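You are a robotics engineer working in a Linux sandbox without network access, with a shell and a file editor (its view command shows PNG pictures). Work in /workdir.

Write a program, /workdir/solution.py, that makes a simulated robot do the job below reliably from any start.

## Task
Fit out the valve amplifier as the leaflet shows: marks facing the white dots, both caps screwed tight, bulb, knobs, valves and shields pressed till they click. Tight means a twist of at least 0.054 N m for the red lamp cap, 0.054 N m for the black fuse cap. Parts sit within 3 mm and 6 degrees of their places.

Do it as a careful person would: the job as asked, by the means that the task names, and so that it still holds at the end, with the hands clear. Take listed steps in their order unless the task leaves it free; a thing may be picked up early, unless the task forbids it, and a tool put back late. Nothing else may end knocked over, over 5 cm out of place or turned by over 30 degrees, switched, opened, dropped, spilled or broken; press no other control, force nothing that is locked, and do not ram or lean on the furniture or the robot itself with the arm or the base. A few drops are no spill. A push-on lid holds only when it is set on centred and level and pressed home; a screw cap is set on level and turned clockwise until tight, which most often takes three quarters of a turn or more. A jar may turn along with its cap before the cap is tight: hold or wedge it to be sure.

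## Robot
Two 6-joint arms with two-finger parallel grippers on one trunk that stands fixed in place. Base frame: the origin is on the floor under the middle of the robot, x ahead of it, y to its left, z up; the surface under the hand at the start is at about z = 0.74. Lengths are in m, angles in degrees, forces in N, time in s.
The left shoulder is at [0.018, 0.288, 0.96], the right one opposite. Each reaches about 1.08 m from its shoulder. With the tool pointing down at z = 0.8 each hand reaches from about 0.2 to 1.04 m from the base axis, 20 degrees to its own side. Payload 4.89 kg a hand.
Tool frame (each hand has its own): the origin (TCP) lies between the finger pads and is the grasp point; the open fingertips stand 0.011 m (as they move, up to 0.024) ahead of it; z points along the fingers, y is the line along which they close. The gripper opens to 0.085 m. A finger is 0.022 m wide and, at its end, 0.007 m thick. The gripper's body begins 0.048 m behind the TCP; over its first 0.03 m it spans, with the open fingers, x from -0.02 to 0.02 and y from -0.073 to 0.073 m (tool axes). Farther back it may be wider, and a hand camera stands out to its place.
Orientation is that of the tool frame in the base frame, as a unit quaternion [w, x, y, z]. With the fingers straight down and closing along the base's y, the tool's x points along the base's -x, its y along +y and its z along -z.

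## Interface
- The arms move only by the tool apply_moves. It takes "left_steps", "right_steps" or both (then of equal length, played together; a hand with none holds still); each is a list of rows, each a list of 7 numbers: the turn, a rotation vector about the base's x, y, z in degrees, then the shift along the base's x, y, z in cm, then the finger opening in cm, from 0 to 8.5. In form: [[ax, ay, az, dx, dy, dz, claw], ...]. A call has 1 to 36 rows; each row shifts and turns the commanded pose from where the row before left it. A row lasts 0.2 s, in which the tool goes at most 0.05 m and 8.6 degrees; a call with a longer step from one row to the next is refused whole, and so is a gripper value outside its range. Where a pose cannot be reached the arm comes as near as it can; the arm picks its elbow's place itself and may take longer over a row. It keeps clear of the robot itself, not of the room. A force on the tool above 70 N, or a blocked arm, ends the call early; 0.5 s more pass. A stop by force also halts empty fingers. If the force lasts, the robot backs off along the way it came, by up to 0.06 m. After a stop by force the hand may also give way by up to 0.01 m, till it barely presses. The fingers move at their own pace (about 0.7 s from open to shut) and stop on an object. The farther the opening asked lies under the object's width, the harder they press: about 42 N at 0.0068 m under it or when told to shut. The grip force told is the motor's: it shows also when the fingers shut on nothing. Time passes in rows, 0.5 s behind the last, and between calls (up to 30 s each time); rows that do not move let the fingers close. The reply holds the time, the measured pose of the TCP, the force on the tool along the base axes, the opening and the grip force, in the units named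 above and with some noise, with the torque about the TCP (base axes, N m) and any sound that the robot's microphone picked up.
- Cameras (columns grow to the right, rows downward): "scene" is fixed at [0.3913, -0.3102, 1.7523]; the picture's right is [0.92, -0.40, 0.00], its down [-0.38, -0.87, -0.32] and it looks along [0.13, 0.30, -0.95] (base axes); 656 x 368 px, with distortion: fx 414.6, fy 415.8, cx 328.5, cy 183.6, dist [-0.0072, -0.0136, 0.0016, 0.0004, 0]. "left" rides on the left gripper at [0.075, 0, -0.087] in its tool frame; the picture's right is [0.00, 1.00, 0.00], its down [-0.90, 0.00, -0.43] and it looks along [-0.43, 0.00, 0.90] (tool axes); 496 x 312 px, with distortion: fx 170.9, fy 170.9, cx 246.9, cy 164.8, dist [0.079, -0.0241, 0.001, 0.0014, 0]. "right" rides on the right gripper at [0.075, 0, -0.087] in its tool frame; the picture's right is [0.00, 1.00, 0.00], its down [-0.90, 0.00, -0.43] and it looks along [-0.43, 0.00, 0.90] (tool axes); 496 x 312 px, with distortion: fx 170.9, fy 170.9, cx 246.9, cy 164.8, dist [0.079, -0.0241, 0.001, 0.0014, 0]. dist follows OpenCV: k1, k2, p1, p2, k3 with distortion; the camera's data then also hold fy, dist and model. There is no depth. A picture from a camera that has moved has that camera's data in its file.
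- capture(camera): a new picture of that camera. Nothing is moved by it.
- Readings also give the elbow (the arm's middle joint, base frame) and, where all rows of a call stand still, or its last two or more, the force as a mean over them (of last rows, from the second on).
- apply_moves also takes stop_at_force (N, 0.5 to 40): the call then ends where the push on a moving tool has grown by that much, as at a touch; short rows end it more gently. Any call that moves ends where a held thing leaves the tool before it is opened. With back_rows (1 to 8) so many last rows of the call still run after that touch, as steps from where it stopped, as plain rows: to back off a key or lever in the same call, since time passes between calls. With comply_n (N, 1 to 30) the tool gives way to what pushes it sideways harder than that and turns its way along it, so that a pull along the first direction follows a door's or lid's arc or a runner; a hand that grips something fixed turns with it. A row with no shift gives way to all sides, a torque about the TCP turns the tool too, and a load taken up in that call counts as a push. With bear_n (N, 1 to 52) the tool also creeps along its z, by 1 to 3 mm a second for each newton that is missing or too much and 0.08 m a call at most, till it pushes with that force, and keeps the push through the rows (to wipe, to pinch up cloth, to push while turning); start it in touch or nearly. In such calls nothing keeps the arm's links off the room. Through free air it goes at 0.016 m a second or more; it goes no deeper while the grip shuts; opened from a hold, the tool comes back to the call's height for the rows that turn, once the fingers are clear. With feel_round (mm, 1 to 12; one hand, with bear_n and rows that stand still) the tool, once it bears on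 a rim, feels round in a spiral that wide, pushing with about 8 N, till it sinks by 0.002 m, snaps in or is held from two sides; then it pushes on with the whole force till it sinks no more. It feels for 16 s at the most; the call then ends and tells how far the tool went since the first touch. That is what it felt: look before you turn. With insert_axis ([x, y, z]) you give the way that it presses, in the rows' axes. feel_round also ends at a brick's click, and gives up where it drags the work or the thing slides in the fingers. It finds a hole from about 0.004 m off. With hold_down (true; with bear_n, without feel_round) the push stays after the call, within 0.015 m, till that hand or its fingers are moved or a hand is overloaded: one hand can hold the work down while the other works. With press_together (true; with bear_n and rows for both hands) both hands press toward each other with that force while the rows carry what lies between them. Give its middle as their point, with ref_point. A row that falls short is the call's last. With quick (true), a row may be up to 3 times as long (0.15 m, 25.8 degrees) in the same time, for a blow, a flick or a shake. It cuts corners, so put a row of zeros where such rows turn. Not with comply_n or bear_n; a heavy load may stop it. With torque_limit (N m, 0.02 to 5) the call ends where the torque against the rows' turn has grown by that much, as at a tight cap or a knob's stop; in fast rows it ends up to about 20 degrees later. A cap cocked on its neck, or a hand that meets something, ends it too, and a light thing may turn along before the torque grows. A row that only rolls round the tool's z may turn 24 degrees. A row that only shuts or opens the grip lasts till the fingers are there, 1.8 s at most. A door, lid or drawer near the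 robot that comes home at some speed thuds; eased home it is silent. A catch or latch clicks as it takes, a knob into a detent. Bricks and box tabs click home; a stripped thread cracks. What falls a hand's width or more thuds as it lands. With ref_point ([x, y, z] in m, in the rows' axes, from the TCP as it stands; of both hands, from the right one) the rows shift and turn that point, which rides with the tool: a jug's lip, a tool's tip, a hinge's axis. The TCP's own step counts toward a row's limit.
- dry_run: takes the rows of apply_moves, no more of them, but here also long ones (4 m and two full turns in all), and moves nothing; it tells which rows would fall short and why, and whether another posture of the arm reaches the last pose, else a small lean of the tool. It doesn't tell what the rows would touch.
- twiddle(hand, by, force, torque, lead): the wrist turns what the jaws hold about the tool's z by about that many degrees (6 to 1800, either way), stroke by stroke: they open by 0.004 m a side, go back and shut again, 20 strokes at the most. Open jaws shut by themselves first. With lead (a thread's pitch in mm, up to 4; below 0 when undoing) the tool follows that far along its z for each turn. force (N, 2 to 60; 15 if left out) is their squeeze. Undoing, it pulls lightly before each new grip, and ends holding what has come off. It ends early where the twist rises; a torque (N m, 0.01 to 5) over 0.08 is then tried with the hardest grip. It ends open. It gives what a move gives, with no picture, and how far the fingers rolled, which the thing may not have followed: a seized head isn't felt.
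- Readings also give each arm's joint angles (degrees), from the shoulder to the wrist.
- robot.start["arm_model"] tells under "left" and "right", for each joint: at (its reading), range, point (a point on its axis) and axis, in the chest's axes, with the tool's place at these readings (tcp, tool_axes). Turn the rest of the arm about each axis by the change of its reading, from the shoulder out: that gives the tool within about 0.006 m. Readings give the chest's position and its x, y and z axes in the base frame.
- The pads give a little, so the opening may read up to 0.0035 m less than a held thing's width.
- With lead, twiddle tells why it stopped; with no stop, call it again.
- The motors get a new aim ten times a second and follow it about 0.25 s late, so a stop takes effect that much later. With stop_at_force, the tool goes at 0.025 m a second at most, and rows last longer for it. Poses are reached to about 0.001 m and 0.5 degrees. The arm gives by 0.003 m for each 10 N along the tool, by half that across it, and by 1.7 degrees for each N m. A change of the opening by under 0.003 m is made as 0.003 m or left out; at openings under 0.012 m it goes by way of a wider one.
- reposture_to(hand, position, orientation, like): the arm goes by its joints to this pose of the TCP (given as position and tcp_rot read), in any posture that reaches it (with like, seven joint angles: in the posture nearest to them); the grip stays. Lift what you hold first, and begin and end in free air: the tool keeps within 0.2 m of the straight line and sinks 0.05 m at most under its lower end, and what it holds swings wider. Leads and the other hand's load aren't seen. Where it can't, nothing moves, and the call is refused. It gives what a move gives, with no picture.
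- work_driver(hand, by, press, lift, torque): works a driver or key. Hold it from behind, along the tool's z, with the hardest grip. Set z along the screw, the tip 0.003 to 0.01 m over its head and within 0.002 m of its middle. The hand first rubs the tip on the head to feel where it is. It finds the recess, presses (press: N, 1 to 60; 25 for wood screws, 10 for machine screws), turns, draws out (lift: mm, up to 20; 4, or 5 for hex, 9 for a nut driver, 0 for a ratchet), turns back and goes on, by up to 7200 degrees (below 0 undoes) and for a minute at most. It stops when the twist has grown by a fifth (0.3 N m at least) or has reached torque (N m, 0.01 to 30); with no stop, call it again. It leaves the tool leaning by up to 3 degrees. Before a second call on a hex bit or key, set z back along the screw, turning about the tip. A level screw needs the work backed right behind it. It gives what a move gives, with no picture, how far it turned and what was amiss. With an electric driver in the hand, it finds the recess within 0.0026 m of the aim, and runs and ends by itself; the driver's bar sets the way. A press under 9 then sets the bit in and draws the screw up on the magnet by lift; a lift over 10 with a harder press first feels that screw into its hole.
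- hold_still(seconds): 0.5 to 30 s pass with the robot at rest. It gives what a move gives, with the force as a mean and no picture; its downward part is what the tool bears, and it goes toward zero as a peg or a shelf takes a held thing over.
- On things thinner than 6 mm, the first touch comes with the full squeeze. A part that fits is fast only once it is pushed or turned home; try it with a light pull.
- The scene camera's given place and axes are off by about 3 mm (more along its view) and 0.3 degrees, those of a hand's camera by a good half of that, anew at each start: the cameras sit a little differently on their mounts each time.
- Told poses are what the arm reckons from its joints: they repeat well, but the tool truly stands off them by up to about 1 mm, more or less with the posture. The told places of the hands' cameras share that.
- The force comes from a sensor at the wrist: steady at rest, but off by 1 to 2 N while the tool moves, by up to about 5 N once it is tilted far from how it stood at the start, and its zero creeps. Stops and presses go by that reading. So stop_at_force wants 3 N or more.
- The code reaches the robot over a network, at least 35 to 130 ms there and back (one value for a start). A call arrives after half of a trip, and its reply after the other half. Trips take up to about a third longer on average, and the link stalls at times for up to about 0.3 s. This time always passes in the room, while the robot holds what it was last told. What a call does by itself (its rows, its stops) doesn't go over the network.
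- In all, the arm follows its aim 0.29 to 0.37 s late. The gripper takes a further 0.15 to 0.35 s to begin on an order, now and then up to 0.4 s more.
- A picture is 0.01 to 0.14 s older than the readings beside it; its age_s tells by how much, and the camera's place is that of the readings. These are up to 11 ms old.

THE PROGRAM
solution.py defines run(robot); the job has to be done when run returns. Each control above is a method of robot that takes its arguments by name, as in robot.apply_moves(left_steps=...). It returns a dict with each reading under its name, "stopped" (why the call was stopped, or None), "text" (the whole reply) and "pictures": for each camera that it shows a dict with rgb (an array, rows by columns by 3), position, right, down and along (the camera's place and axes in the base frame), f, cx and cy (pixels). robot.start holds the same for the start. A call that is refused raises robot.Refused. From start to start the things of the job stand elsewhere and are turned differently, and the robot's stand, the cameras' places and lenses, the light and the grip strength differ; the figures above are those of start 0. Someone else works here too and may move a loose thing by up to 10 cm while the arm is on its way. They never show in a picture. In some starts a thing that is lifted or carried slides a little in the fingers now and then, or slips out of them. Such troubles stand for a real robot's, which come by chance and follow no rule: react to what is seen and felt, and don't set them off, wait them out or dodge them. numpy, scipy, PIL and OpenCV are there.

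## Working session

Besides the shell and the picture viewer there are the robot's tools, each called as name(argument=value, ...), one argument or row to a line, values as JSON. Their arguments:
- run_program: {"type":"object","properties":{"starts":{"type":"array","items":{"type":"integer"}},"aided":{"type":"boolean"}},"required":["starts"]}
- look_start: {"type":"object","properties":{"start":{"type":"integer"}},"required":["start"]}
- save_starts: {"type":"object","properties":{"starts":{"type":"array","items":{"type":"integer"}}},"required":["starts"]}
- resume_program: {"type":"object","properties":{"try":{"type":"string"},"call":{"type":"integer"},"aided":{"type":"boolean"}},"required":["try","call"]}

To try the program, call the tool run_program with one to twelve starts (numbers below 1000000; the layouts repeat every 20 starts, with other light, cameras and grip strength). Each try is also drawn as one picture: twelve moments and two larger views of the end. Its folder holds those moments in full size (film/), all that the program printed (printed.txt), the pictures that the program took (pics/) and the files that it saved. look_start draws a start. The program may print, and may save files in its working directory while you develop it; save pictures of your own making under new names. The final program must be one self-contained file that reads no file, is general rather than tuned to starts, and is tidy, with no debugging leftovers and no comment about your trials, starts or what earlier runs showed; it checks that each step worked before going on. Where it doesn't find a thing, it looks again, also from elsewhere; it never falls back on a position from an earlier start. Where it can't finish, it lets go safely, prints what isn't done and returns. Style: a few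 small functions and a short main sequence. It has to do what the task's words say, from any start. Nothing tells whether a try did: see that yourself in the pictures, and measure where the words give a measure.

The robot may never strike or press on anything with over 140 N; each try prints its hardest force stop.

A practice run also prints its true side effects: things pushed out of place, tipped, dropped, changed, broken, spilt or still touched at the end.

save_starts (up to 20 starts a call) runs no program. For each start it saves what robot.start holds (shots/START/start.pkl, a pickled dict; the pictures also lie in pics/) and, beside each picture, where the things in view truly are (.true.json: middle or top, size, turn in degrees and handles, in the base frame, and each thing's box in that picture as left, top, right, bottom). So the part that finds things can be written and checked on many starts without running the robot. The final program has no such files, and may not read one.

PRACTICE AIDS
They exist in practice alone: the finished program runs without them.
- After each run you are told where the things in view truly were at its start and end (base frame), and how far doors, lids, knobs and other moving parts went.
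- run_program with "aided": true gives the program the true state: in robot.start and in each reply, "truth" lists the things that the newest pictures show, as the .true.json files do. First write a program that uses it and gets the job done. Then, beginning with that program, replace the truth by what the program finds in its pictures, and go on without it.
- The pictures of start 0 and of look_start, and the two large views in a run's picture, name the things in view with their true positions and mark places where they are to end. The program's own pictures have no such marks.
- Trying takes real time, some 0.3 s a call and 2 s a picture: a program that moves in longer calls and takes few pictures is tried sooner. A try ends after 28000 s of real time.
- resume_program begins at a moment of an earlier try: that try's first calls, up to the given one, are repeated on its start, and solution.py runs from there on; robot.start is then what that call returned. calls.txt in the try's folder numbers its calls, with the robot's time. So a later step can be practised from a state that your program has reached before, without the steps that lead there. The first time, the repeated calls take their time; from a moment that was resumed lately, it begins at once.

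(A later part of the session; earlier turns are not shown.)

```bash
cd /workdir && ls && cat mk.sh && wc -l src/*.py sol.py
```

```text
__pycache__
aloft_exp.py
ba0.py
c1.py
c2.py
c3.py
cams0.pkl
d1.py
d2.py
d3.py
d4.py
d5.py
d6.py
data
dev.py
drop_exp.py
drops.py
e1.py
e2.py
e3.py
e4.py
e5.py
ed.py
fuse_exp.py
geo.py
he0_left.npy
ins.py
lab.py
lab2.py
lg.sh
mc.py
mc2.py
mk.sh
mont.py
off.py
old_bench.py
old_parts.py
pics
rack_exp.py
res_exp.py
runs
sets.py
sheet.png
sheet.py
shots
slips.py
sol.py
sol_v1.py
sol_v2.py
sol_v3.py
sol_v4.py
solution.py
src
src_ctx10a
src_ctx5
src_ctx6
src_ctx7
src_ctx8a
src_ctx8b
src_ctx9a
st.py
st2.py
start0
summ.py
sv.py
t1.py
t10.py
t11.py
t12.py
t13.py
t14.py
t15.py
t16.py
t17.py
t18.py
t19.py
t2.py
t20.py
t21.py
t22.py
t23.py
t24.py
t25.py
t26.py
t27.py
t28.py
t29.py
t3.py
t30.py
t4.py
t5.py
t6.py
t7.py
t8.py
t9.py
tp.py
tp2.py
tp3.py
tp4.py
up.py
up_exp.py
v
w1.py
w2.py
w3.py
wrap.py
#!/bin/bash
cat /workdir/src/[0-9]*.py > /workdir/sol.py
   282 src/1_base.py
   204 src/2_parts.py
   305 src/3_bench.py
   242 src/4_find.py
   288 src/5_hands.py
   310 src/6_job.py
  1631 sol.py
  3262 total
```

```bash
cd /workdir && cat src/3_bench.py
```

```text
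# ---------------------------------------------------------------- maps of the bench

CELL = 0.002
ORIGIN = np.array([0.0, -0.9])
CELLS = (650, 900)
PLACES = ORIGIN + CELL * grid(*map(np.arange, CELLS))


def cell(points):
    """Row and column of points in a map of the bench."""
    index = np.rint((points[..., :2] - ORIGIN) / CELL).astype(int)
    return index[..., 0].clip(0, CELLS[0] - 1), index[..., 1].clip(0, CELLS[1] - 1)


def window(centre, reach):
    return tuple(map(slice, cell(centre - reach), cell(centre + reach)))


def halved(area):
    """The places of a window at half the cells' size."""
    return grid(*[(start + CELL * (np.arange(2 * span.start, 2 * span.stop) - 0.5) / 2)
                  for start, span in zip(ORIGIN, area)])


def footprint(solids):
    mask = np.zeros(CELLS, np.uint8)
    for points in solids:
        cv2.fillConvexPoly(mask, cv2.convexHull(np.stack(cell(points)[::-1], -1).astype(np.int32)), 1)
    return mask


def tones_of(view, table):
    """A picture's brightness, redness and blueness against those of the mat on the table, as logarithms."""
    tone, area = np.log(view.rgb + 12) @ np.float32([[0.33, 1, 0], [0.34, -1, -1], [0.33, 0, 1]]), window(view.at, 0.25)
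    below, free = view.sample(at_height(PLACES[area], TABLE), tone, view.free)
    grey = below[(free * table[area] > 0.99) & (np.abs(below[..., 1:]).max(-1) < 0.25)]
    tone, mat = tone - np.median(grey if len(grey) else tone.reshape(-1, 3), 0), 0
    for spread in (0.3, 0.2, 0.12):
        weight = view.free * np.exp(-0.5 * (((tone - mat) / np.float32([spread, 0.06, 0.06])) ** 2).sum(-1))
        sums = cv2.resize(np.dstack([tone * weight[..., None], weight]), None, fx=0.25, fy=0.25,
                          interpolation=cv2.INTER_AREA)
        sums = cv2.GaussianBlur(sums, (0, 0), 1.2 / (view.at[2] - TABLE))
        mat = cv2.resize(sums[..., :3] / (sums[..., 3:] + 0.005), tone.shape[1::-1])
    return tone - mat


class Plan:
    """The table as seen from above, in tones, pieced together from views."""

    def __init__(self):
        self.tones = np.zeros((*CELLS, 4), np.float32)
        self.weights = np.full(CELLS, 1e-4, np.float32)

    def add(self, views, table):
        """Each view counts most straight below its camera, and there replaces what was seen before."""
        self.weights = np.minimum(self.weights, 0.02)
        for view in views:
            height = view.at[2] - TABLE
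            area = window(view.at, 0.9 * height)
            tone, free = view.sample(at_height(halved(area), TABLE + 0.012), tones_of(view, table), view.free)
            plain = cv2.morphologyEx(tone[..., 0], cv2.MORPH_OPEN, disc(3))
            glints = cv2.GaussianBlur(np.minimum(tone[..., 0] - plain, 0.3), (0, 0), 1.5)
            tone, free = (cv2.resize(image, None, fx=0.5, fy=0.5, interpolation=cv2.INTER_AREA)
                          for image in (np.dstack([plain, tone[..., 1:], glints]), free))
            weight = (free > 0.99) * np.exp(-((PLACES[area] - view.at[:2]) ** 2).sum(-1) / (0.3 * height) ** 2)
            self.weights[area] += weight
            self.tones[area] += (tone - self.tones[area]) * (weight / self.weights[area])[..., None]

    def wipe(self, part):
        self.tones[cv2.dilate(footprint(part.solids()), disc(2)) > 0] = 0

    def wood(self):
        tan = (np.abs(self.tones[..., 1] - 0.21) < 0.1) & (np.abs(self.tones[..., 2] + 0.33) < 0.15)
        return cv2.morphologyEx(tan.astype(np.uint8), cv2.MORPH_OPEN, disc(2))

    def pieces(self, length, width):
        """The middle and heading of the wooden things of a size."""
        for outline in cv2.findContours(self.wood(), cv2.RETR_EXTERNAL, cv2.CHAIN_APPROX_NONE)[0]:
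            middle, sides, angle = cv2.minAreaRect(np.ascontiguousarray(outline[..., ::-1]))
            if np.abs(CELL * np.sort(sides) - [width, length]).max() < 0.18 * length:
                yield ORIGIN + CELL * np.array(middle), angle + 90 * (sides[1] > sides[0])

    def grey(self, darkest):
        light, colour = self.tones[..., 0], np.abs(self.tones[..., 1:3]).max(-1)
        return ((colour < 0.09) & (darkest < light) & (light < 0.2) & (self.weights > 3e-4)).astype(np.uint8)

    def mat(self, covered):
        """The mat, with an area where it is known to be covered, and with the gaps closed that things on it make."""
        bare = cv2.morphologyEx(self.grey(-0.2) * (self.tones[..., 3] < 0.03), cv2.MORPH_OPEN, disc(4))
        _, labels, stats, _ = cv2.connectedComponentsWithStats(bare)
        bare = np.isin(labels, 1 + np.flatnonzero(stats[1:, cv2.CC_STAT_AREA] > 0.008 / CELL ** 2))
        return cv2.morphologyEx(bare | covered, cv2.MORPH_CLOSE, np.ones((75, 75), np.uint8))

    def search(self, kinds, dropped, region):
        """What may be parts at rest in a region. Those of a kind that was dropped may be toppled or on the rack."""
        if not region.any():
            return []
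        tones = self.tones * (1 - cv2.dilate(self.wood(), disc(1)))[..., None]
        column, row, width, height = cv2.boundingRect(cv2.dilate(region, np.ones((51, 51))))
        area = np.s_[row:row + height, column:column + width]
        places, wanted, found = PLACES[area], region[area], []
        rack = footprint(Frame(*middle, angle).box((-0.087, 0.087), (-0.047, 0.047), (0, 0))
                         for middle, angle in self.pieces(0.18, 0.1))
        toppled = [(kind, pitch) for kind, pitch in TOPPLED_PITCHES if kind in dropped and kind in kinds]
        for kind, pitch in [(kind, kind.pitch) for kind in dict.fromkeys(kinds)] + toppled:
            fits, headings = match(tones[area], kind, pitch, np.arange(0, 360, 12), CELL)
            fits *= wanted
            for _ in range(kinds.count(kind) + 5):
                best = peak(fits)
                if fits[best] > 0.5:
                    part = refine(tones, at_rest(kind, places[best], headings[best], pitch))
                    found.append(part.raised((RACK - TABLE) * rack[cell(part.middle)] * (kind in dropped)))
                    fits[np.linalg.norm(places - places[best], axis=-1) < 1.5 * kind.radius] = 0
        return found


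def refine(tones, part):
    """A roughly placed part's exact place and heading, tried both ways round."""
    area = window(part.middle, part.kind.length / 2 + 0.018)
    places, tones = halved(area), cv2.resize(tones[area], None, fx=2, fy=2, interpolation=cv2.INTER_CUBIC)
    angles = np.add.outer([0, 180], part.heading + np.arange(-9, 10, 2)).ravel() % 360
    fits, headings = match(tones, part.kind, part.pitch, angles, CELL / 2)
    fits *= np.linalg.norm(places - part.middle[:2], axis=-1) < 0.007
    angle = headings[peak(fits)]
    weights = (fits - fits.max() + 0.015).clip(0) * (np.abs(wrap(headings - angle)) < 90)
    return at_rest(part.kind, centroid(places, weights), angle, part.pitch, fits.max())


class Obstacles:
    """A height map, grown by the room that the gripper and the arm want round them."""

    def __init__(self, heights, margin):
        self.near = (cv2.dilate if margin > 0 else cv2.erode)(heights, disc(abs(margin) / CELL))
        ball = 0.065 ** 2 - ((4 * CELL * grid(*[np.arange(-8, 9)] * 2)) ** 2).sum(-1)
        coarse = cv2.dilate(heights, disc(2))[2::4, 2::4]
        coarse = grey_dilation(coarse, footprint=ball > 0, structure=np.sqrt(ball.clip(0)))
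        self.far = cv2.resize(coarse, CELLS[::-1])

    def room(self, arm, poses, opening, load=()):
        """For each of an array of poses, how far the tool could sink; NaN where it is out of reach."""
        boxes = [*gripper_boxes(round(opening, 3)), *load]
        margins = np.concatenate([np.full(len(box), 0 if i < 4 else 0.005) for i, box in enumerate(boxes)])
        points = poses.at[:, None] + np.concatenate(boxes) @ poses.axes.transpose(0, 2, 1)
        links, in_reach = arm.links(poses)
        room = np.minimum((points[..., 2] - self.near[cell(points)] - margins).min(1),
                          (links[..., 2] - self.far[cell(links)]).min(1))
        return np.where(in_reach, room, np.nan)

    def free(self, arm, poses, opening):
        """Those of a list of poses that an arm can take."""
        room = self.room(arm, Pose(*map(np.array, zip(*poses))), opening)
        return [pose for pose, free in zip(poses, room >= 0) if free]


# ---------------------------------------------------------------- the bench

class Frame(NamedTuple):
    """The place of the amplifier, or of the middle of the leaflet's foot."""
    x: float
    y: float
    yaw: float

    def point(self, u, v, z=DECK):
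        u, v, z = (np.asarray(value)[..., None] for value in (u, v, z))
        return [self.x, self.y, 0] + u * level(self.yaw) + v * level(self.yaw + 90) + z * UP

    def box(self, *spans):
        return self.point(*grid(*[np.linspace(*span, 5) for span in spans]).reshape(-1, 3).T)

    def map(self):
        """u and v of each cell of the bench."""
        return [(PLACES - self[:2]) @ level(self.yaw + turn)[:2] for turn in (0, 90)]


class Bench:
    """What is known of the things on the table, and the arms' ways among them."""

    def __init__(self, robot):
        self.arms = [Arm(robot, "left"), Arm(robot, "right")]
        self.amp = self.leaflet = None
        self.plan = Plan()
        self.clutter = np.full(CELLS, TABLE + 0.12, np.float32)
        self.table = None
        self.candidates, self.parts, self.missed, self.dropped, self.loaded = [], [], [], [], []
        self.worker = self.arms[1]
        self.watched = self.laid = self.deck_view = None

    def solids(self, without=None):
        """The amplifier and what stands on it, but for one seat."""
        amp = self.amp
        solids = [amp.box((-0.087, 0.095), (-0.151, 0.151), (TABLE, DECK)),
                  amp.box((0.037, 0.088), (-0.128, -0.046), (DECK, DECK + 0.064)),
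                  amp.box((0.04, 0.088), (-0.016, 0.109), (DECK, DECK + 0.053))]
        for seat in SEATS:
            top = min(other.clear for other in SEATS if other.shares_place(seat))
            if seat in self.loaded:
                top = (seat.inside if seat is self.loaded[-1] else seat.home) + seat.kind.length
            if not (without and without.shares_place(seat)):
                ring = seat.kind.width / 2 * level(np.arange(0, 360, 30))
                solids.append(np.concatenate([amp.point(seat.u, seat.v, z) + ring for z in (DECK, top)]))
        return solids

    def heights(self, part=None, seat=None):
        """The height of everything, but for a part and a seat."""
        heights = self.clutter.copy()
        heights[:round(0.22 / CELL)] = 0.82
        others = self.parts + [other for other in self.candidates if other.stands]
        others = [other for other in others if not part or other.distance(part.middle) > 0.007]
        loose = [solid for other in others for solid in other.solids()]
        for solid in loose + (self.solids(seat) if self.amp else []):
            np.maximum(heights, footprint([solid]) * np.float32(solid[:, 2].max()), out=heights)
        return heights

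    def wanted(self):
        return [seat.kind for seat in SEATS if seat not in self.loaded]

    def misses(self, part):
        """How often the fingers have failed to find such a part there."""
        return sum(other.kind is part.kind and other.distance(part.middle) < 0.008 for other in self.missed)

    def take_in(self, views, centre, reach):
        """Brings the list of loose parts and the clutter up to date round a point."""
        stand = self.leaflet.box((0, 0.15), (-0.21, 0.21), (TABLE, TABLE))
        leaflet = np.concatenate([stand, stand + 1.9 * np.outer((stand - stand[0]) @ level(self.leaflet.yaw), UP)])
        for view in views:
            view.hide([leaflet, *self.solids()])
        self.plan.add(views, footprint([self.amp.box((-0.22, 0.2), (-0.32, 0.4), (0, 0))]))
        mat = self.plan.mat(footprint(self.solids()))
        near = np.linalg.norm(PLACES - centre[:2], axis=-1) < reach
        region = cv2.dilate(mat, disc(8)) * near * (self.backdrop() < 0.02)
        kept = [part for part in self.candidates
                if part.distance(centre) > reach - 0.005 or part.stands or part.on_deck]
        fuse_stands = any(part.kind is FUSE and part.stands for part in kept)
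        kinds = [kind for kind in self.wanted() if not (kind is FUSE and fuse_stands)]
        self.candidates = kept + [part._replace(fit=part.fit * 0.87 ** self.misses(part))
                                  for part in self.plan.search(kinds, self.dropped, region)]
        self.parts = assign(self.candidates, self.wanted())
        self.map_clutter(mat)

    def backdrop(self):
        """The height of the sloping leaflets and the wall behind."""
        (u, v), (behind, along) = self.amp.map(), self.leaflet.map()
        leaflets = np.maximum((behind + 0.004) * (np.abs(along) < 0.218), (u - 0.19) * ((v > 0.39) | (v < -0.55)))
        return np.maximum(2 * leaflets, u > 0.39)

    def map_clutter(self, mat):
        """What is neither mat nor part is taken as a finger high."""
        self.table = footprint([PLACES[mat > 0]])
        resting = footprint(solid for part in self.parts if not part.stands for solid in part.solids())
        known = self.plan.grey(-2) * cv2.dilate(mat, disc(8)) | cv2.dilate(resting, disc(1))
        beyond = CELL * cv2.distanceTransform(1 - self.table, cv2.DIST_L2, 3) * (self.amp.map()[0] > -0.2)
        rise = np.maximum((RACK - TABLE) * self.table, (beyond - 0.04).clip(0, 0.08))
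        rise *= cv2.morphologyEx(1 - known, cv2.MORPH_OPEN, disc(3))
        self.clutter = (TABLE + np.maximum(rise, self.backdrop())).astype(np.float32)

    def watcher(self, part):
        """The arm for which a part has just been looked at, if it has."""
        return self.watched[0] if self.watched and part.distance(self.watched[1]) < 0.012 else None

    def remove(self, part):
        self.plan.wipe(part)
        self.candidates = [other for other in self.candidates if not other.overlaps(part)]
        self.parts = [other for other in self.parts if not other.overlaps(part)]
        self.watched = None

    def travel(self, arm, goal):
        """Up, across as low as is safe, and down to a pose, with the other arm out of the way."""
        for other in self.arms:
            if other is not arm and goal is not arm.home and np.linalg.norm(other.pose.at - other.home.at) > 0.02:
                self.travel(other, other.home)
        obstacles, start = Obstacles(self.heights(), 0.01), arm.pose
        load = [arm.held.in_tool(np.concatenate(arm.held.part.solids()))] if arm.held else []
        hub = np.array([0.48, 0.15 * arm.sign, DECK + 0.1])
        for via in ([], [start._replace(at=goal.at)], [goal._replace(at=start.at)],
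                    [start._replace(at=hub), goal._replace(at=hub)],
                    [Pose(start.at, start.yaw), Pose(hub, start.yaw), Pose(hub, goal.yaw), Pose(goal.at, goal.yaw)]):
            corners = [start, *via, goal]
            way = Pose(*map(np.concatenate, zip(*(arm.between(a, b, 0.01) for a, b in zip(corners, corners[1:])))))
            top = np.nanmax(way.at[:, 2] - obstacles.room(arm, way, arm.opening, load)) + 0.01
            if arm.links(way)[1][3:].all() and top < DECK + 0.3:
                break
        corners = [pose.raised(max(0, min(top, DECK + 0.3) - pose.at[2])) for pose in corners]
        if arm.move(*corners, goal, step=0.02 if arm.held else 0.04):
            raise Trouble(f"the arm was stopped on its way: {arm.reply['stopped']}")

    def look_from(self, eyes, yaws, arms=None):
        """A picture with the camera at the first of some points that an arm can bring it to."""
        obstacles = Obstacles(self.heights(), 0.012)
        for eye in np.atleast_2d(eyes):
            poses = [Pose(eye, yaw).carrying([0.075, 0, -0.087]) for yaw in yaws]
            for arm in arms or sorted(self.arms, key=lambda arm: np.linalg.norm(arm.base - eye)):
                for pose in obstacles.free(arm, poses, arm.opening):
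                    self.travel(arm, pose)
                    return arm.look()
        return None

    def look_down(self, place, arm=None):
        """A picture from close above a place, or failing that from nearer the amplifier."""
        inward = level(heading(self.amp.point(-0.1, 0) - place))
        eyes = [at_height(place[:2], TABLE + height) + aside * inward
                for aside in (0, 0.04, 0.08) for height in (0.17, 0.21, 0.25)]
        yaws = [0, 45, -45, 90, -90, 135, -135, 180]
        return (arm and self.look_from(eyes[:3], yaws, [arm])) or self.look_from(eyes, yaws)
```

```bash
cd /workdir && cat src/4_find.py
```

```text
# ---------------------------------------------------------------- finding the amplifier

def find_panel(view):
    """The amplifier's rough place by its red panel, and how well that matches."""
    best = (-1, None)
    pattern = np.pad(np.ones((19, 100), np.float32) / 1900, 7, constant_values=-1 / 1862)
    for yaw in range(-40, 41, 2):
        frame = Frame(0.6, 0, yaw)
        u, v = np.arange(-0.3, 0.3, 0.003), np.arange(-0.5, 0.5, 0.003)
        rgb, = view.sample(frame.point(u[:, None], v), view.rgb)
        redness = np.clip(rgb @ np.float32([1, -2, 1]) / (rgb.sum(-1) + 30) / 0.15, 0, 1)
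        _, score, _, (column, row) = cv2.minMaxLoc(cv2.matchTemplate(redness, pattern, cv2.TM_CCORR))
        if score > best[0]:
            best = (score, Frame(*frame.point(u[row + 16] + 0.0573, v[column + 56] + 0.0015)[:2], yaw))
    return best


def find_dots(view, amp, reach):
    """The white dots near where they are expected, as (number, pixel)."""
    step, near = 0.0004, 12
    offsets = np.arange(-round(reach / step) - 20, round(reach / step) + 21) * step
    patches, answers = [amp.point(u + offsets[:, None], v + offsets) for u, v in DOTS], []
    for patch in patches:
        rgb, free = view.sample(patch, view.rgb, view.free)
        white = cv2.GaussianBlur(rgb.min(-1), (0, 0), 2.5)
        spot = white - np.max([np.roll(white, way, (0, 1)) + np.roll(white, np.negative(way), (0, 1))
                               for way in ((0, 10), (7, 7), (10, 0), (7, -7))], 0) / 2
        answers.append(np.where(cv2.erode(free, np.ones((25, 25))) > 0.99, spot, 0))
    together = sum(answer.clip(0, 30) for answer in answers)[20:-20, 20:-20]
    row, column = np.add(peak(cv2.GaussianBlur(together, (0, 0), 2)), 20)
    close = np.s_[row - near:row + near + 1, column - near:column + near + 1]
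    found = []
    for number, (patch, answer) in enumerate(zip(patches, answers)):
        weight = (answer[close] - 0.6 * answer[close].max()).clip(0)
        if answer[close].max() > 8 and weight[1:-1, 1:-1].sum() > 0.97 * weight.sum():
            found.append((number, view.project(centroid(patch[close], weight))))
    return found


def fit_dots(views, amp, reach, mount=()):
    """The amplifier's place from the dots in some views; given a mount, that is fitted too."""
    dots = [find_dots(view, amp, reach) for view in views]
    if sum(map(len, dots)) < 5 * len(views):
        raise Trouble("the white dots are not seen")

    def errors(x):
        places = Frame(*x[:3]).point(*np.transpose(DOTS))
        for view in views if len(mount) else []:
            view.remount(x[3:])
        gaps = [view.project(places[number]) - pixel for view, found in zip(views, dots) for number, pixel in found]
        return np.concatenate([*gaps, 50 * (x[3:] - mount)])

    x = least_squares(errors, [*amp, *mount], loss="cauchy", f_scale=0.3, x_scale="jac").x
    return Frame(*x[:3]), x[3:]


def find_amplifier(bench):
    for x, y in ((0.5, 0.03), (0.5, 0.25), (0.5, -0.25), (0.62, 0.1), (0.62, -0.1)):
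        view = bench.look_from(np.array([x, y, TABLE + 0.42]), [0])
        score, amp = find_panel(view) if view else (0, None)
        if score > 0.2:
            bench.amp = amp
            return
    raise Trouble("the amplifier is not found")


def calibrate(bench, arm):
    """Finds how an arm's camera sits on it, and where that arm has the amplifier."""
    amp = bench.amp
    spots = [(-0.08, 0, 0.22, 0), (-0.06, 0.07, 0.2, 0), (-0.06, -0.07, 0.2, 0),
             (-0.03, -0.09, 0.21, 85), (-0.03, 0.09, 0.21, -85)]
    views = [bench.look_from(amp.point(u, v, DECK + z), [amp.yaw + yaw], arms=[arm]) for u, v, z, yaw in spots]
    views = [view for view in views if view]
    amp, _ = fit_dots(views[:1], amp, 0.06)
    for _ in range(3):
        amp, arm.mount = fit_dots(views, amp, 0.006, arm.mount)
    bench.amp = arm.amp = amp


def amplifier_stays(bench):
    """Whether the white dots still show where the amplifier was found."""
    amp = bench.worker.amp
    view = bench.look_from(amp.point(-0.03, 0, DECK + 0.225), amp.yaw + np.array([0, 45, -45]), [bench.worker])
    bench.deck_view = bench.deck_view or view
    dots = find_dots(view, amp, 0.006) if view else []
    gaps = [np.linalg.norm(view.project(amp.point(*DOTS[number])) - pixel) for number, pixel in dots]
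    return len(gaps) >= 4 and np.percentile(gaps, 70) < 1


def find_leaflet(views, amp):
    """The leaflet's foot is the long edge from mat to white behind the amplifier."""
    u, v, found = np.arange(0.13, 0.27, 0.002), np.arange(-0.4, 0.4, 0.004), []
    for frame in (amp._replace(yaw=amp.yaw + turn) for turn in range(-8, 9)):
        points = frame.point(u[:, None], v, TABLE)
        light, free = np.stack([view.sample(points, np.log(view.rgb[..., 1] + 12), view.free) for view in views], 1)
        distances = np.linalg.norm(points[2:-2] - [[[view.at]] for view in views], axis=-1)
        weight = free[:, 4:] * free[:, :-4] * distances ** -4
        edge = ((light[:, 4:] - light[:, :-4]).clip(-0.3, 0.3) * weight).sum(0) / (weight.sum(0) + 1)
        edge = cv2.blur(edge, (105, 3))
        row, column = peak(edge)
        found.append((edge.max(), Frame(*points[row + 2, column, :2], frame.yaw)))
    return max(found)[1]


# ---------------------------------------------------------------- finding the parts

def standing(kind, place, fit):
    foot = TABLE + {FUSE: 0.005, SMALL: 0.012}.get(kind, 0.0075)
    return Part(kind, at_height(place, foot + kind.length / 2), 0, 90, fit)


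def holes(bench):
    """The fuse and the valves as they would stand in each hole of their block and rack."""
    found = [standing(FUSE, middle + way * level(angle)[:2], 0.65)
             for middle, angle in bench.plan.pieces(0.08, 0.03) for way in (0.02, -0.02)]
    for middle, angle in bench.plan.pieces(0.18, 0.1):
        inward = level(angle + 90)[:2] * np.sign(level(angle + 90)[:2] @ (bench.amp[:2] - middle))
        found += [standing(kind, middle + side * inward + way * level(angle)[:2], 0.65) for way in (-0.06, 0, 0.06)
                  for kind, side in ((SMALL, -0.025), (POWER, 0.025), (RECTIFIER, 0.025))]
    return found


def find_top(view, table, part):
    """A standing part where its top shows best as a disc of metal in wood; it fits by over 0.7 if it does show."""
    places, radius = halved(window(part.middle, 0.035)), part.kind.width / 2
    tone, = view.sample(at_height(places, part.point(part.kind.length - radius / 2)[2]), tones_of(view, table))
    metal = ((tone[..., 2] + 0.28) / 0.17).clip(0, 1) * ((tone[..., 0] + 0.35) / 0.3).clip(0, 1)
    inner, outer = (disc(size).astype(np.float32) for size in (900 * radius, 1000 * radius + 4))
    top, both = cv2.filter2D(metal, -1, inner), cv2.filter2D(metal, -1, outer)
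    fits = top / inner.sum() - (both - top) / (outer.sum() - inner.sum())
    fits *= np.linalg.norm(places - part.middle[:2], axis=-1) < 0.01
    weights = (fits - 0.85 * fits.max()).clip(0) + 1e-9
    return standing(part.kind, centroid(places, weights), (fits.max() > 0.35) * (0.8 + fits.max() / 6))


def find_upright(views, table, part, reach=0.01):
    """A long part that stands on the mat near a place; it fits by over 0.7 if all views show its upper end there."""
    kind, places, found = part.kind, halved(window(part.middle, reach + 0.02)), []
    top = at_height(places, TABLE + kind.length - kind.width / 4 * (kind is not SHIELD))
    lights = [view.sample(top, tones_of(view, table)[..., 0] * view.free)[0] for view in views]
    shares = np.linalg.norm(grid(*[np.arange(-20, 21)] * 2), axis=-1) / max(500 * kind.width, 8)
    ends = {SHIELD: [(90, WASHER, 0.2), (-90, RIM, 0.3)], FUSE: [(90, SPOT, 0.16)]}.get(kind, [(90, DOME, 0.18)])
    for pitch, profile, gain in ends:
        tone = np.interp(shares, SHARES, profile)
        weight = np.float32((shares < 1.25) & np.isfinite(tone))
        tone = weight * np.nan_to_num(tone)
        fits = np.min([2 * cv2.filter2D(light, -1, tone) / (cv2.filter2D(light ** 2, -1, weight) + (tone ** 2).sum())
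                       for light in lights], 0) * (np.linalg.norm(places - part.middle[:2], axis=-1) < reach)
        found.append(at_rest(kind, places[peak(fits)], 0, pitch, 0.6 + gain * fits.max()))
    return max(found, key=lambda other: other.fit)


def oriented(bench, view, part):
    """A part with the heading that its outline does not tell. A dropped knob that shows no mark is upside down."""
    laid, backward = bench.laid, False
    if part.kind in KNOBS and abs(part.pitch) == 90 and not part.on_deck:
        mark = find_mark(view, part._replace(pitch=90))
        return part._replace(heading=mark or 0, pitch=-90 if mark is None and part.kind in bench.dropped else 90)
    if part.kind is SMALL and part.pitch == 0:
        backward = like_getter(view, part, -1) > like_getter(view, part, 1)
    if laid and part.kind is laid.kind and part.kind in (FUSE, FUSE_CAP, SHIELD) and part.distance(laid.middle) < 0.05:
        backward = abs(wrap(part.heading - laid.heading)) > 90
    return part._replace(heading=wrap(part.heading + 180 * backward))


def inspect(bench, part, arm=None, reach=0.07):
    """Looks at a part from close above, and puts right what is known of it and its neighbours."""
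    view = bench.look_down(part.middle, arm)
    if not view:
        return bench.remove(part)
    if part.stands:
        found = [find_top(view, bench.table, other) if other.in_wood else find_upright([view], bench.table, other)
                 for other in bench.candidates if other.stands and other.overlaps(part)]
        bench.candidates = [other for other in bench.candidates if not (other.stands and other.overlaps(part))]
        bench.candidates += [other for other in found if other.fit > 0.7 and bench.misses(other) < 3]
    bench.take_in([view], part.middle, reach)
    bench.watched = arm or view.arm, part.middle
    bench.parts = [oriented(bench, view, other) if bench.watcher(other) else other for other in bench.parts]


def search_deck(bench, kind):
    """Looks whether a part has come to lie on the amplifier, by what has changed in the picture of it."""
    before, amp = bench.deck_view, bench.amp
    bench.travel(before.arm, before.pose)
    height = DECK + kind.height + 0.001
    places = amp.point(np.arange(-0.12, 0.11, 0.001)[:, None], np.arange(-0.18, 0.18, 0.001), height)
    (old, old_free), (new, new_free) = (view.sample(places, np.log(view.rgb + 12), view.free)
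                                        for view in (before, before.arm.look()))
    new -= np.median(new - old, (0, 1))
    change = np.maximum(new - cv2.dilate(old, disc(1)), cv2.erode(old, disc(1)) - new).max(-1)
    changed = np.uint8((change > 0.3) & (old_free * new_free > 0.99))
    count, labels = cv2.connectedComponents(cv2.morphologyEx(changed, cv2.MORPH_CLOSE, disc(2)))
    bench.candidates = [part for part in bench.candidates if not part.on_deck]
    for blob in (places[labels == label] for label in range(1, count)):
        middle = blob.mean(0)
        u, v = (values[cell(middle)] for values in amp.map())
        if len(blob) > 1e6 * kind.radius * kind.length and abs(u) < 0.083 and abs(v) < 0.144:
            longest = np.linalg.eigh(np.cov(blob.T))[1][:, -1]
            bench.candidates.append(Part(kind, middle, heading(longest), kind.pitch, 0.99))
    bench.parts, bench.watched = assign(bench.candidates, bench.wanted()), None


def search_mat(bench, fallen):
    """Looks for a part round where it fell. A long one may have landed on its end, so the camera first keeps high."""
    if fallen.kind.length > 0.03:
        eyes = at_height(fallen.middle[:2] + [[0, 0.035], [0, -0.035]], TABLE + 0.25)
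        views = [view for view in (bench.look_from(eye, [0, 45, -45]) for eye in eyes) if view]
        upright = views and find_upright(views, bench.table, fallen, 0.09)
        bench.candidates += [upright] if upright and upright.fit > 0.7 else []
    inspect(bench, fallen, reach=0.11)


def survey(bench, shift=0.0):
    """Looks over the whole table, and closely at what is doubtful."""
    amp, views = bench.amp, []
    for v in np.arange(0.3 + shift, -0.31 - shift, -0.2):
        for u, yaws in ((-0.19, [0]), (-0.03, [0]), (0.14, [0, *(-np.copysign([60, 100, 140], v))])):
            views.append(bench.look_from(amp.point(u + shift / 2, v, TABLE + 0.26), amp.yaw + np.array(yaws)))
    views, seen = [view for view in views if view], []
    bench.candidates = [part for part in bench.candidates if part.stands and not part.in_wood]
    bench.leaflet = find_leaflet(views, amp)
    bench.take_in(views, amp.point(0, 0), 0.5)
    bench.candidates += holes(bench)
    bench.parts = assign(bench.candidates, bench.wanted())
    for _ in range(14):
        for part in bench.parts:
            if part.fit < 0.7 and (part.in_wood or all(part.distance(place) > 0.01 for place in seen)):
                seen.append(part.middle)
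                inspect(bench, part)
                break
    bench.candidates = [part for part in bench.candidates if not part.in_wood or part.fit > 0.7]
    bench.parts = assign(bench.candidates, bench.wanted())


def get_ready(bench):
    bench.deck_view = None
    find_amplifier(bench)
    for arm in bench.arms:
        calibrate(bench, arm)
    survey(bench)
```

```bash
cd /workdir && cat src/6_job.py
```

```text
# ---------------------------------------------------------------- fitting

def foot_height(arm):
    return (arm.pose.at + arm.axes @ arm.held.foot)[2]


def feel_length(arm, seat, above):
    """Touches a socket's rim with the valve in the hand, to learn how far that reaches out of the fingers."""
    arm.move(above._replace(at=above.at + 0.004 * above.axes[:, 1]))
    touched = arm.lower(0.012)
    error, part = foot_height(arm) - seat.clear, arm.held.part
    arm.move(arm.pose.raised(0.004))
    if not touched or abs(error) > 0.005:
        raise Trouble(f"the {seat.kind.name} has slid in the fingers")
    arm.held = arm.held._replace(part=part._replace(middle=part.middle - error * part.axis))
    return above.raised(error)


def set_in(bench, arm, seat):
    """Lowers the part in the hand into its seat, feeling round for the hole if need be."""
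    home, part, name = seat_pose(arm.held, seat, Obstacles(bench.heights(seat=seat), 0)), arm.held.part, seat.kind.name
    if not home:
        raise Trouble(f"the {name} cannot reach its seat")
    above = home.raised(seat.clear - seat.home + 0.005)
    bench.travel(arm, above.raised(0.02))
    check_hold(arm)
    if arm.move(above, step=0.005, stop_at_force=6):
        raise Trouble(f"the {name} has slid in the fingers")
    if seat.kind in (SMALL, POWER, RECTIFIER):
        above = feel_length(arm, seat, above)
        arm.move(above)
    arm.settle(above)
    arm.clicked = False
    arm.lower(foot_height(arm) - seat.home + 0.002)
    if seat.kind in (SHIELD, FUSE_CAP) and foot_height(arm) > seat.clear - 0.007:
        arm.held = arm.held._replace(part=part._replace(heading=part.heading + 180))
        raise Trouble(f"the {name} is the wrong way round")
    if seat.kind in (SHIELD, LAMP_CAP) and foot_height(arm) > seat.inside + 0.006:
        raise Trouble(f"the {name} does not slide over what it covers")
    arm.bear(seat.push)
    for spiral in (3, 5):
        if foot_height(arm) > seat.inside and not arm.clicked:
            arm.bear(seat.push, feel_round=spiral)
    check_hold(arm)
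    lowest = seat.home - (0.0005 if seat.finish is screw_tight else 0.005)
    if not arm.clicked and not lowest < foot_height(arm) < seat.inside:
        raise Trouble(f"the {name} does not go in")
    bench.loaded.append(seat)


def go_over(bench, arm, seat, tips, opening, turns=(0, 45, -45, 90, -90)):
    """Brings a hand upright over a seat with its fingertips at a height. Returns the arm that could."""
    if arm.held:
        let_go(arm)
    obstacles = Obstacles(bench.heights(seat=seat), 0.002)
    for arm in sorted(bench.arms, key=lambda other: other is not arm):
        poses = [fingers_at(arm.amp.point(seat.u, seat.v, tips), opening, arm.amp.yaw + turn) for turn in turns]
        for pose in obstacles.free(arm, poses, opening):
            arm.opening, arm.clicked = opening, False
            bench.travel(arm, pose.raised(0.03))
            arm.settle(pose.raised(0.03))
            if arm.move(pose, step=0.005, stop_at_force=6):
                raise Trouble(f"the fingers met something over the {seat.kind.name}")
            arm.settle(pose)
            return arm
    raise Trouble(f"the seat of the {seat.kind.name} is out of reach")


def take_hold(bench, arm, seat):
    """Shuts the fingers on the part that should stand in a seat."""
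    arm.grip(seat.kind.width - 0.007)
    if arm.width < seat.kind.width - 0.004:
        bench.loaded.remove(seat)
        raise Trouble(f"the {seat.kind.name} is not in its seat")


def touch_top(bench, arm, seat):
    """Puts shut fingertips on the part in a seat. Returns the arm."""
    top = seat.home + seat.kind.length
    arm = go_over(bench, arm, seat, top + seat.inside - seat.home + 0.005, 0)
    if not arm.lower(arm.tips - top + 0.006):
        bench.loaded.remove(seat)
        raise Trouble(f"the {seat.kind.name} is not in its seat")
    return arm


def check_height(arm, seat):
    proud = arm.tips - seat.home - seat.kind.length
    arm.move(arm.pose.raised(0.02))
    if proud > 0.0015:
        raise Trouble(f"the {seat.kind.name} stands {1000 * proud:.0f} mm too high")


def check_seated(bench, arm, seat):
    check_height(touch_top(bench, arm, seat), seat)


def press_till_click(arm):
    for force in (15, 22, 30, 38):
        if not arm.clicked:
            arm.bear(force)


def press_on_top(bench, arm, seat):
    if not arm.clicked:
        arm = touch_top(bench, arm, seat)
        press_till_click(arm)
        check_height(arm, seat)
        if not arm.clicked:
            raise Trouble(f"the {seat.kind.name} did not click")


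def press_in_hand(bench, arm, seat):
    """Presses home the part in the hand. One that does not click is kept hold of, to be taken out again."""
    if arm.held:
        press_till_click(arm)
        if not arm.clicked:
            bench.loaded.remove(seat)
            raise Trouble(f"the {seat.kind.name} did not click")
        let_go(arm)


def press_and_point(bench, arm, seat):
    """Presses a knob home, looks at its mark and turns that to the dot if need be."""
    kind = seat.kind
    press_in_hand(bench, arm, seat)
    for _ in range(3):
        view = bench.look_down(arm.amp.point(seat.u, seat.v), arm)
        middle = view and view.arm.amp.point(seat.u, seat.v, seat.home + kind.length / 2)
        mark = view and find_mark(view, Part(kind, middle, 0, 90))
        if mark is None:
            raise Trouble(f"the mark of the {kind.name} is not seen")
        error = wrap(mark - arm.amp.yaw)
        if abs(error) < 3.5:
            return
        flats = sorted(wrap(error + 22.5 + np.arange(0, 360, 45)), key=lambda turn: abs(turn - error / 2))
        arm = go_over(bench, arm, seat, seat.home + kind.hold + 0.002, kind.width + 0.009, flats)
        take_hold(bench, arm, seat)
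        arm.turn_to(arm.pose.yaw - error)
        let_go(arm)
    raise Trouble(f"the {kind.name} does not point at its dot")


def twist(arm, torque):
    """Screws on the cap between the fingers. Tells whether it goes no farther under a torque."""
    for _ in range(4):
        reply = arm.call("twiddle", hand=arm.side, by=1300, force=15, torque=torque, lead=1)
        arm.opening = arm.width
        if "rose to the torque" in reply["text"] and reply["fingers rolled"] < 6:
            return True
    return False


def screw_tight(bench, arm, seat):
    """Screws a cap down gently, feels that it is down, and only then tightens it."""
    for torque in (0.07, 0.1):
        arm = go_over(bench, arm, seat, seat.home + seat.kind.length - 0.012, seat.kind.width + 0.012)
        tight = twist(arm, torque)
        arm.move(arm.pose.raised(0.03), step=0.01)
        check_seated(bench, arm, seat)
    if not tight:
        raise Trouble(f"the {seat.kind.name} does not come tight")


def find_stripe(view, seat):
    """The heading of the white stripe on the base of the valve in a socket, if the camera sees it."""
    foot = view.arm.amp.point(seat.u, seat.v)
    angles = heading(view.at - foot) + np.arange(-80, 81.0)
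    points = foot + 0.016 * level(angles) + np.linspace(0.025, 0.042, 12)[:, None, None] * UP
    white = np.median(view.sample(points, np.log(view.rgb.min(-1) + 12))[0], 0)
    ridge = white[16:-16] - np.maximum(white[:-32], white[32:])
    if ridge.max() < 0.35 or not 15 < ridge.argmax() < len(ridge) - 16:
        return None
    return np.average(angles[16:-16], weights=(ridge - 0.5 * ridge.max()).clip(0))


def seek_stripe(bench, arm, seat):
    """Takes the camera round a valve till it sees the stripe. One that it does not see is taken to be at the back."""
    for side in arm.amp.yaw + np.array([0, 60, 120, -60, -120, 180]):
        eye = arm.amp.point(seat.u, seat.v, DECK + 0.23) - 0.115 * level(side)
        view = bench.look_from(eye, side + np.array([0, 30, -30]), [arm])
        stripe = view and find_stripe(view, seat)
        if stripe is not None:
            return stripe
    return arm.amp.yaw


def key_and_press(bench, arm, seat):
    """Turns a valve that stands loosely in its socket till its stripe faces the dot, and presses it home."""
    kind = seat.kind
    if arm.held:
        let_go(arm)
    if not amplifier_stays(bench):
        get_ready(bench)
    stripe = seek_stripe(bench, arm, seat)
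    turns = stripe + 180 - arm.amp.yaw + np.array([0, 12, -12, 25, -25, 50, -50])
    arm = go_over(bench, arm, seat, seat.home + kind.length - 0.019, kind.width + 0.009, turns)
    take_hold(bench, arm, seat)
    for _ in range(4):
        arm.turn_to(arm.pose.yaw + arm.amp.yaw + 180 - stripe)
        stripe = find_stripe(arm.look(), seat)
        error = 180 if stripe is None else abs(wrap(arm.amp.yaw + 180 - stripe))
        if not 1.5 < error < 180:
            break
    if error > 2.5 or abs(wrap(arm.pose.yaw - arm.amp.yaw)) > 30:
        raise Trouble(f"the stripe of the {kind.name} does not face its dot yet")
    press_till_click(arm)
    let_go(arm)
    if not arm.clicked:
        raise Trouble(f"the {kind.name} did not click")


# ---------------------------------------------------------------- the job

class Seat(NamedTuple):
    """A part's place. Its foot is free above clear, has entered below inside and ends at home."""
    kind: Kind
    u: float
    v: float
    clear: float
    inside: float
    home: float
    push: float
    finish: Callable

    def shares_place(self, other):
        return (self.u, self.v) == (other.u, other.v)


def seats(kind, u, vs, heights, push, finish):
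    return [Seat(kind, u, v, *(DECK + height / 1000 for height in heights), push, finish) for v in vs]


SEATS = [
    *seats(FUSE, -0.056, [-0.128], (18.2, 12, 0), 5, check_seated),
    *seats(BULB, -0.056, [-0.085], (10.7, 7, 0), 6, press_on_top),
    *seats(FUSE_CAP, -0.056, [-0.128], (32, 20, 13), 5, screw_tight),
    *seats(LAMP_CAP, -0.056, [-0.085], (27, 9.7, 4.5), 5, screw_tight),
    *seats(CREAM_KNOB, -0.056, [0.126, -0.042], (15, 9, 2.7), 10, press_and_point),
    *seats(BLACK_KNOB, -0.056, [0.084, 0.042, 0], (15, 9, 2.7), 10, press_and_point),
    *seats(SMALL, 0, [0.124, 0.078, 0.032], (7, 5, 0.7), 17, press_in_hand),
    *seats(SHIELD, 0, [0.124, 0.078, 0.032], (54, 4.5, 0), 6, press_on_top),
    *seats(RECTIFIER, 0, [-0.124], (12.2, 10, 0), 13, key_and_press),
    *seats(POWER, 0, [-0.071, -0.02], (12.2, 10, 0), 13, key_and_press),
]


def recover(bench, seat):
    """Gets the hands empty and clear after a step that went wrong, and looks for what fell."""
    fallen = None
    for arm in bench.arms:
        loose = arm.held and seat not in bench.loaded
        if loose and arm.holds:
            arm.move(arm.pose.raised(0.03), step=0.01)
            lay_aside(bench, arm)
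        elif loose:
            fallen = at_rest(arm.held.part.kind, arm.pose.at, 0, arm.held.part.kind.pitch)
            bench.dropped.append(fallen.kind)
        if arm.held or arm.width > arm.opening + 0.002:
            let_go(arm)
    if bench.deck_view and seat not in bench.loaded:
        search_deck(bench, fallen.kind if fallen else seat.kind)
    if fallen:
        search_mat(bench, fallen)


def attempt(bench, times, step, *arguments):
    """Tells whether a step went through in so many goes, and says what went wrong in each."""
    for _ in range(times):
        try:
            step(bench, *arguments)
            return True
        except (Trouble, ValueError, cv2.error, bench.worker.robot.Refused) as trouble:
            print(f"Trouble: {trouble}")
    return False


def fit(bench, seat, surveys):
    recover(bench, seat)
    if not amplifier_stays(bench):
        get_ready(bench)
    if seat not in bench.loaded:
        bench.worker = fetch(bench, seat, surveys)
        set_in(bench, bench.worker, seat)
    seat.finish(bench, bench.worker, seat)


def see_to(bench, seat):
    """Fits one part and leaves the hands empty. Tells whether it worked."""
    surveys, bench.deck_view = [0.1, 0.05, 0.0], None
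    done = attempt(bench, 8, fit, seat, surveys)
    attempt(bench, 3, recover, seat)
    return done


def stand_clear(bench):
    for arm in bench.arms:
        bench.travel(arm, arm.home)


def run(robot):
    bench, undone = Bench(robot), []
    ready = attempt(bench, 3, get_ready)
    for seat in SEATS:
        if not ready or any(map(seat.shares_place, undone)) or not see_to(bench, seat):
            undone.append(seat)
    attempt(bench, 2, stand_clear)
    print("Not done: " + ", ".join(seat.kind.name for seat in undone) if undone else "The amplifier is fitted out.")
```

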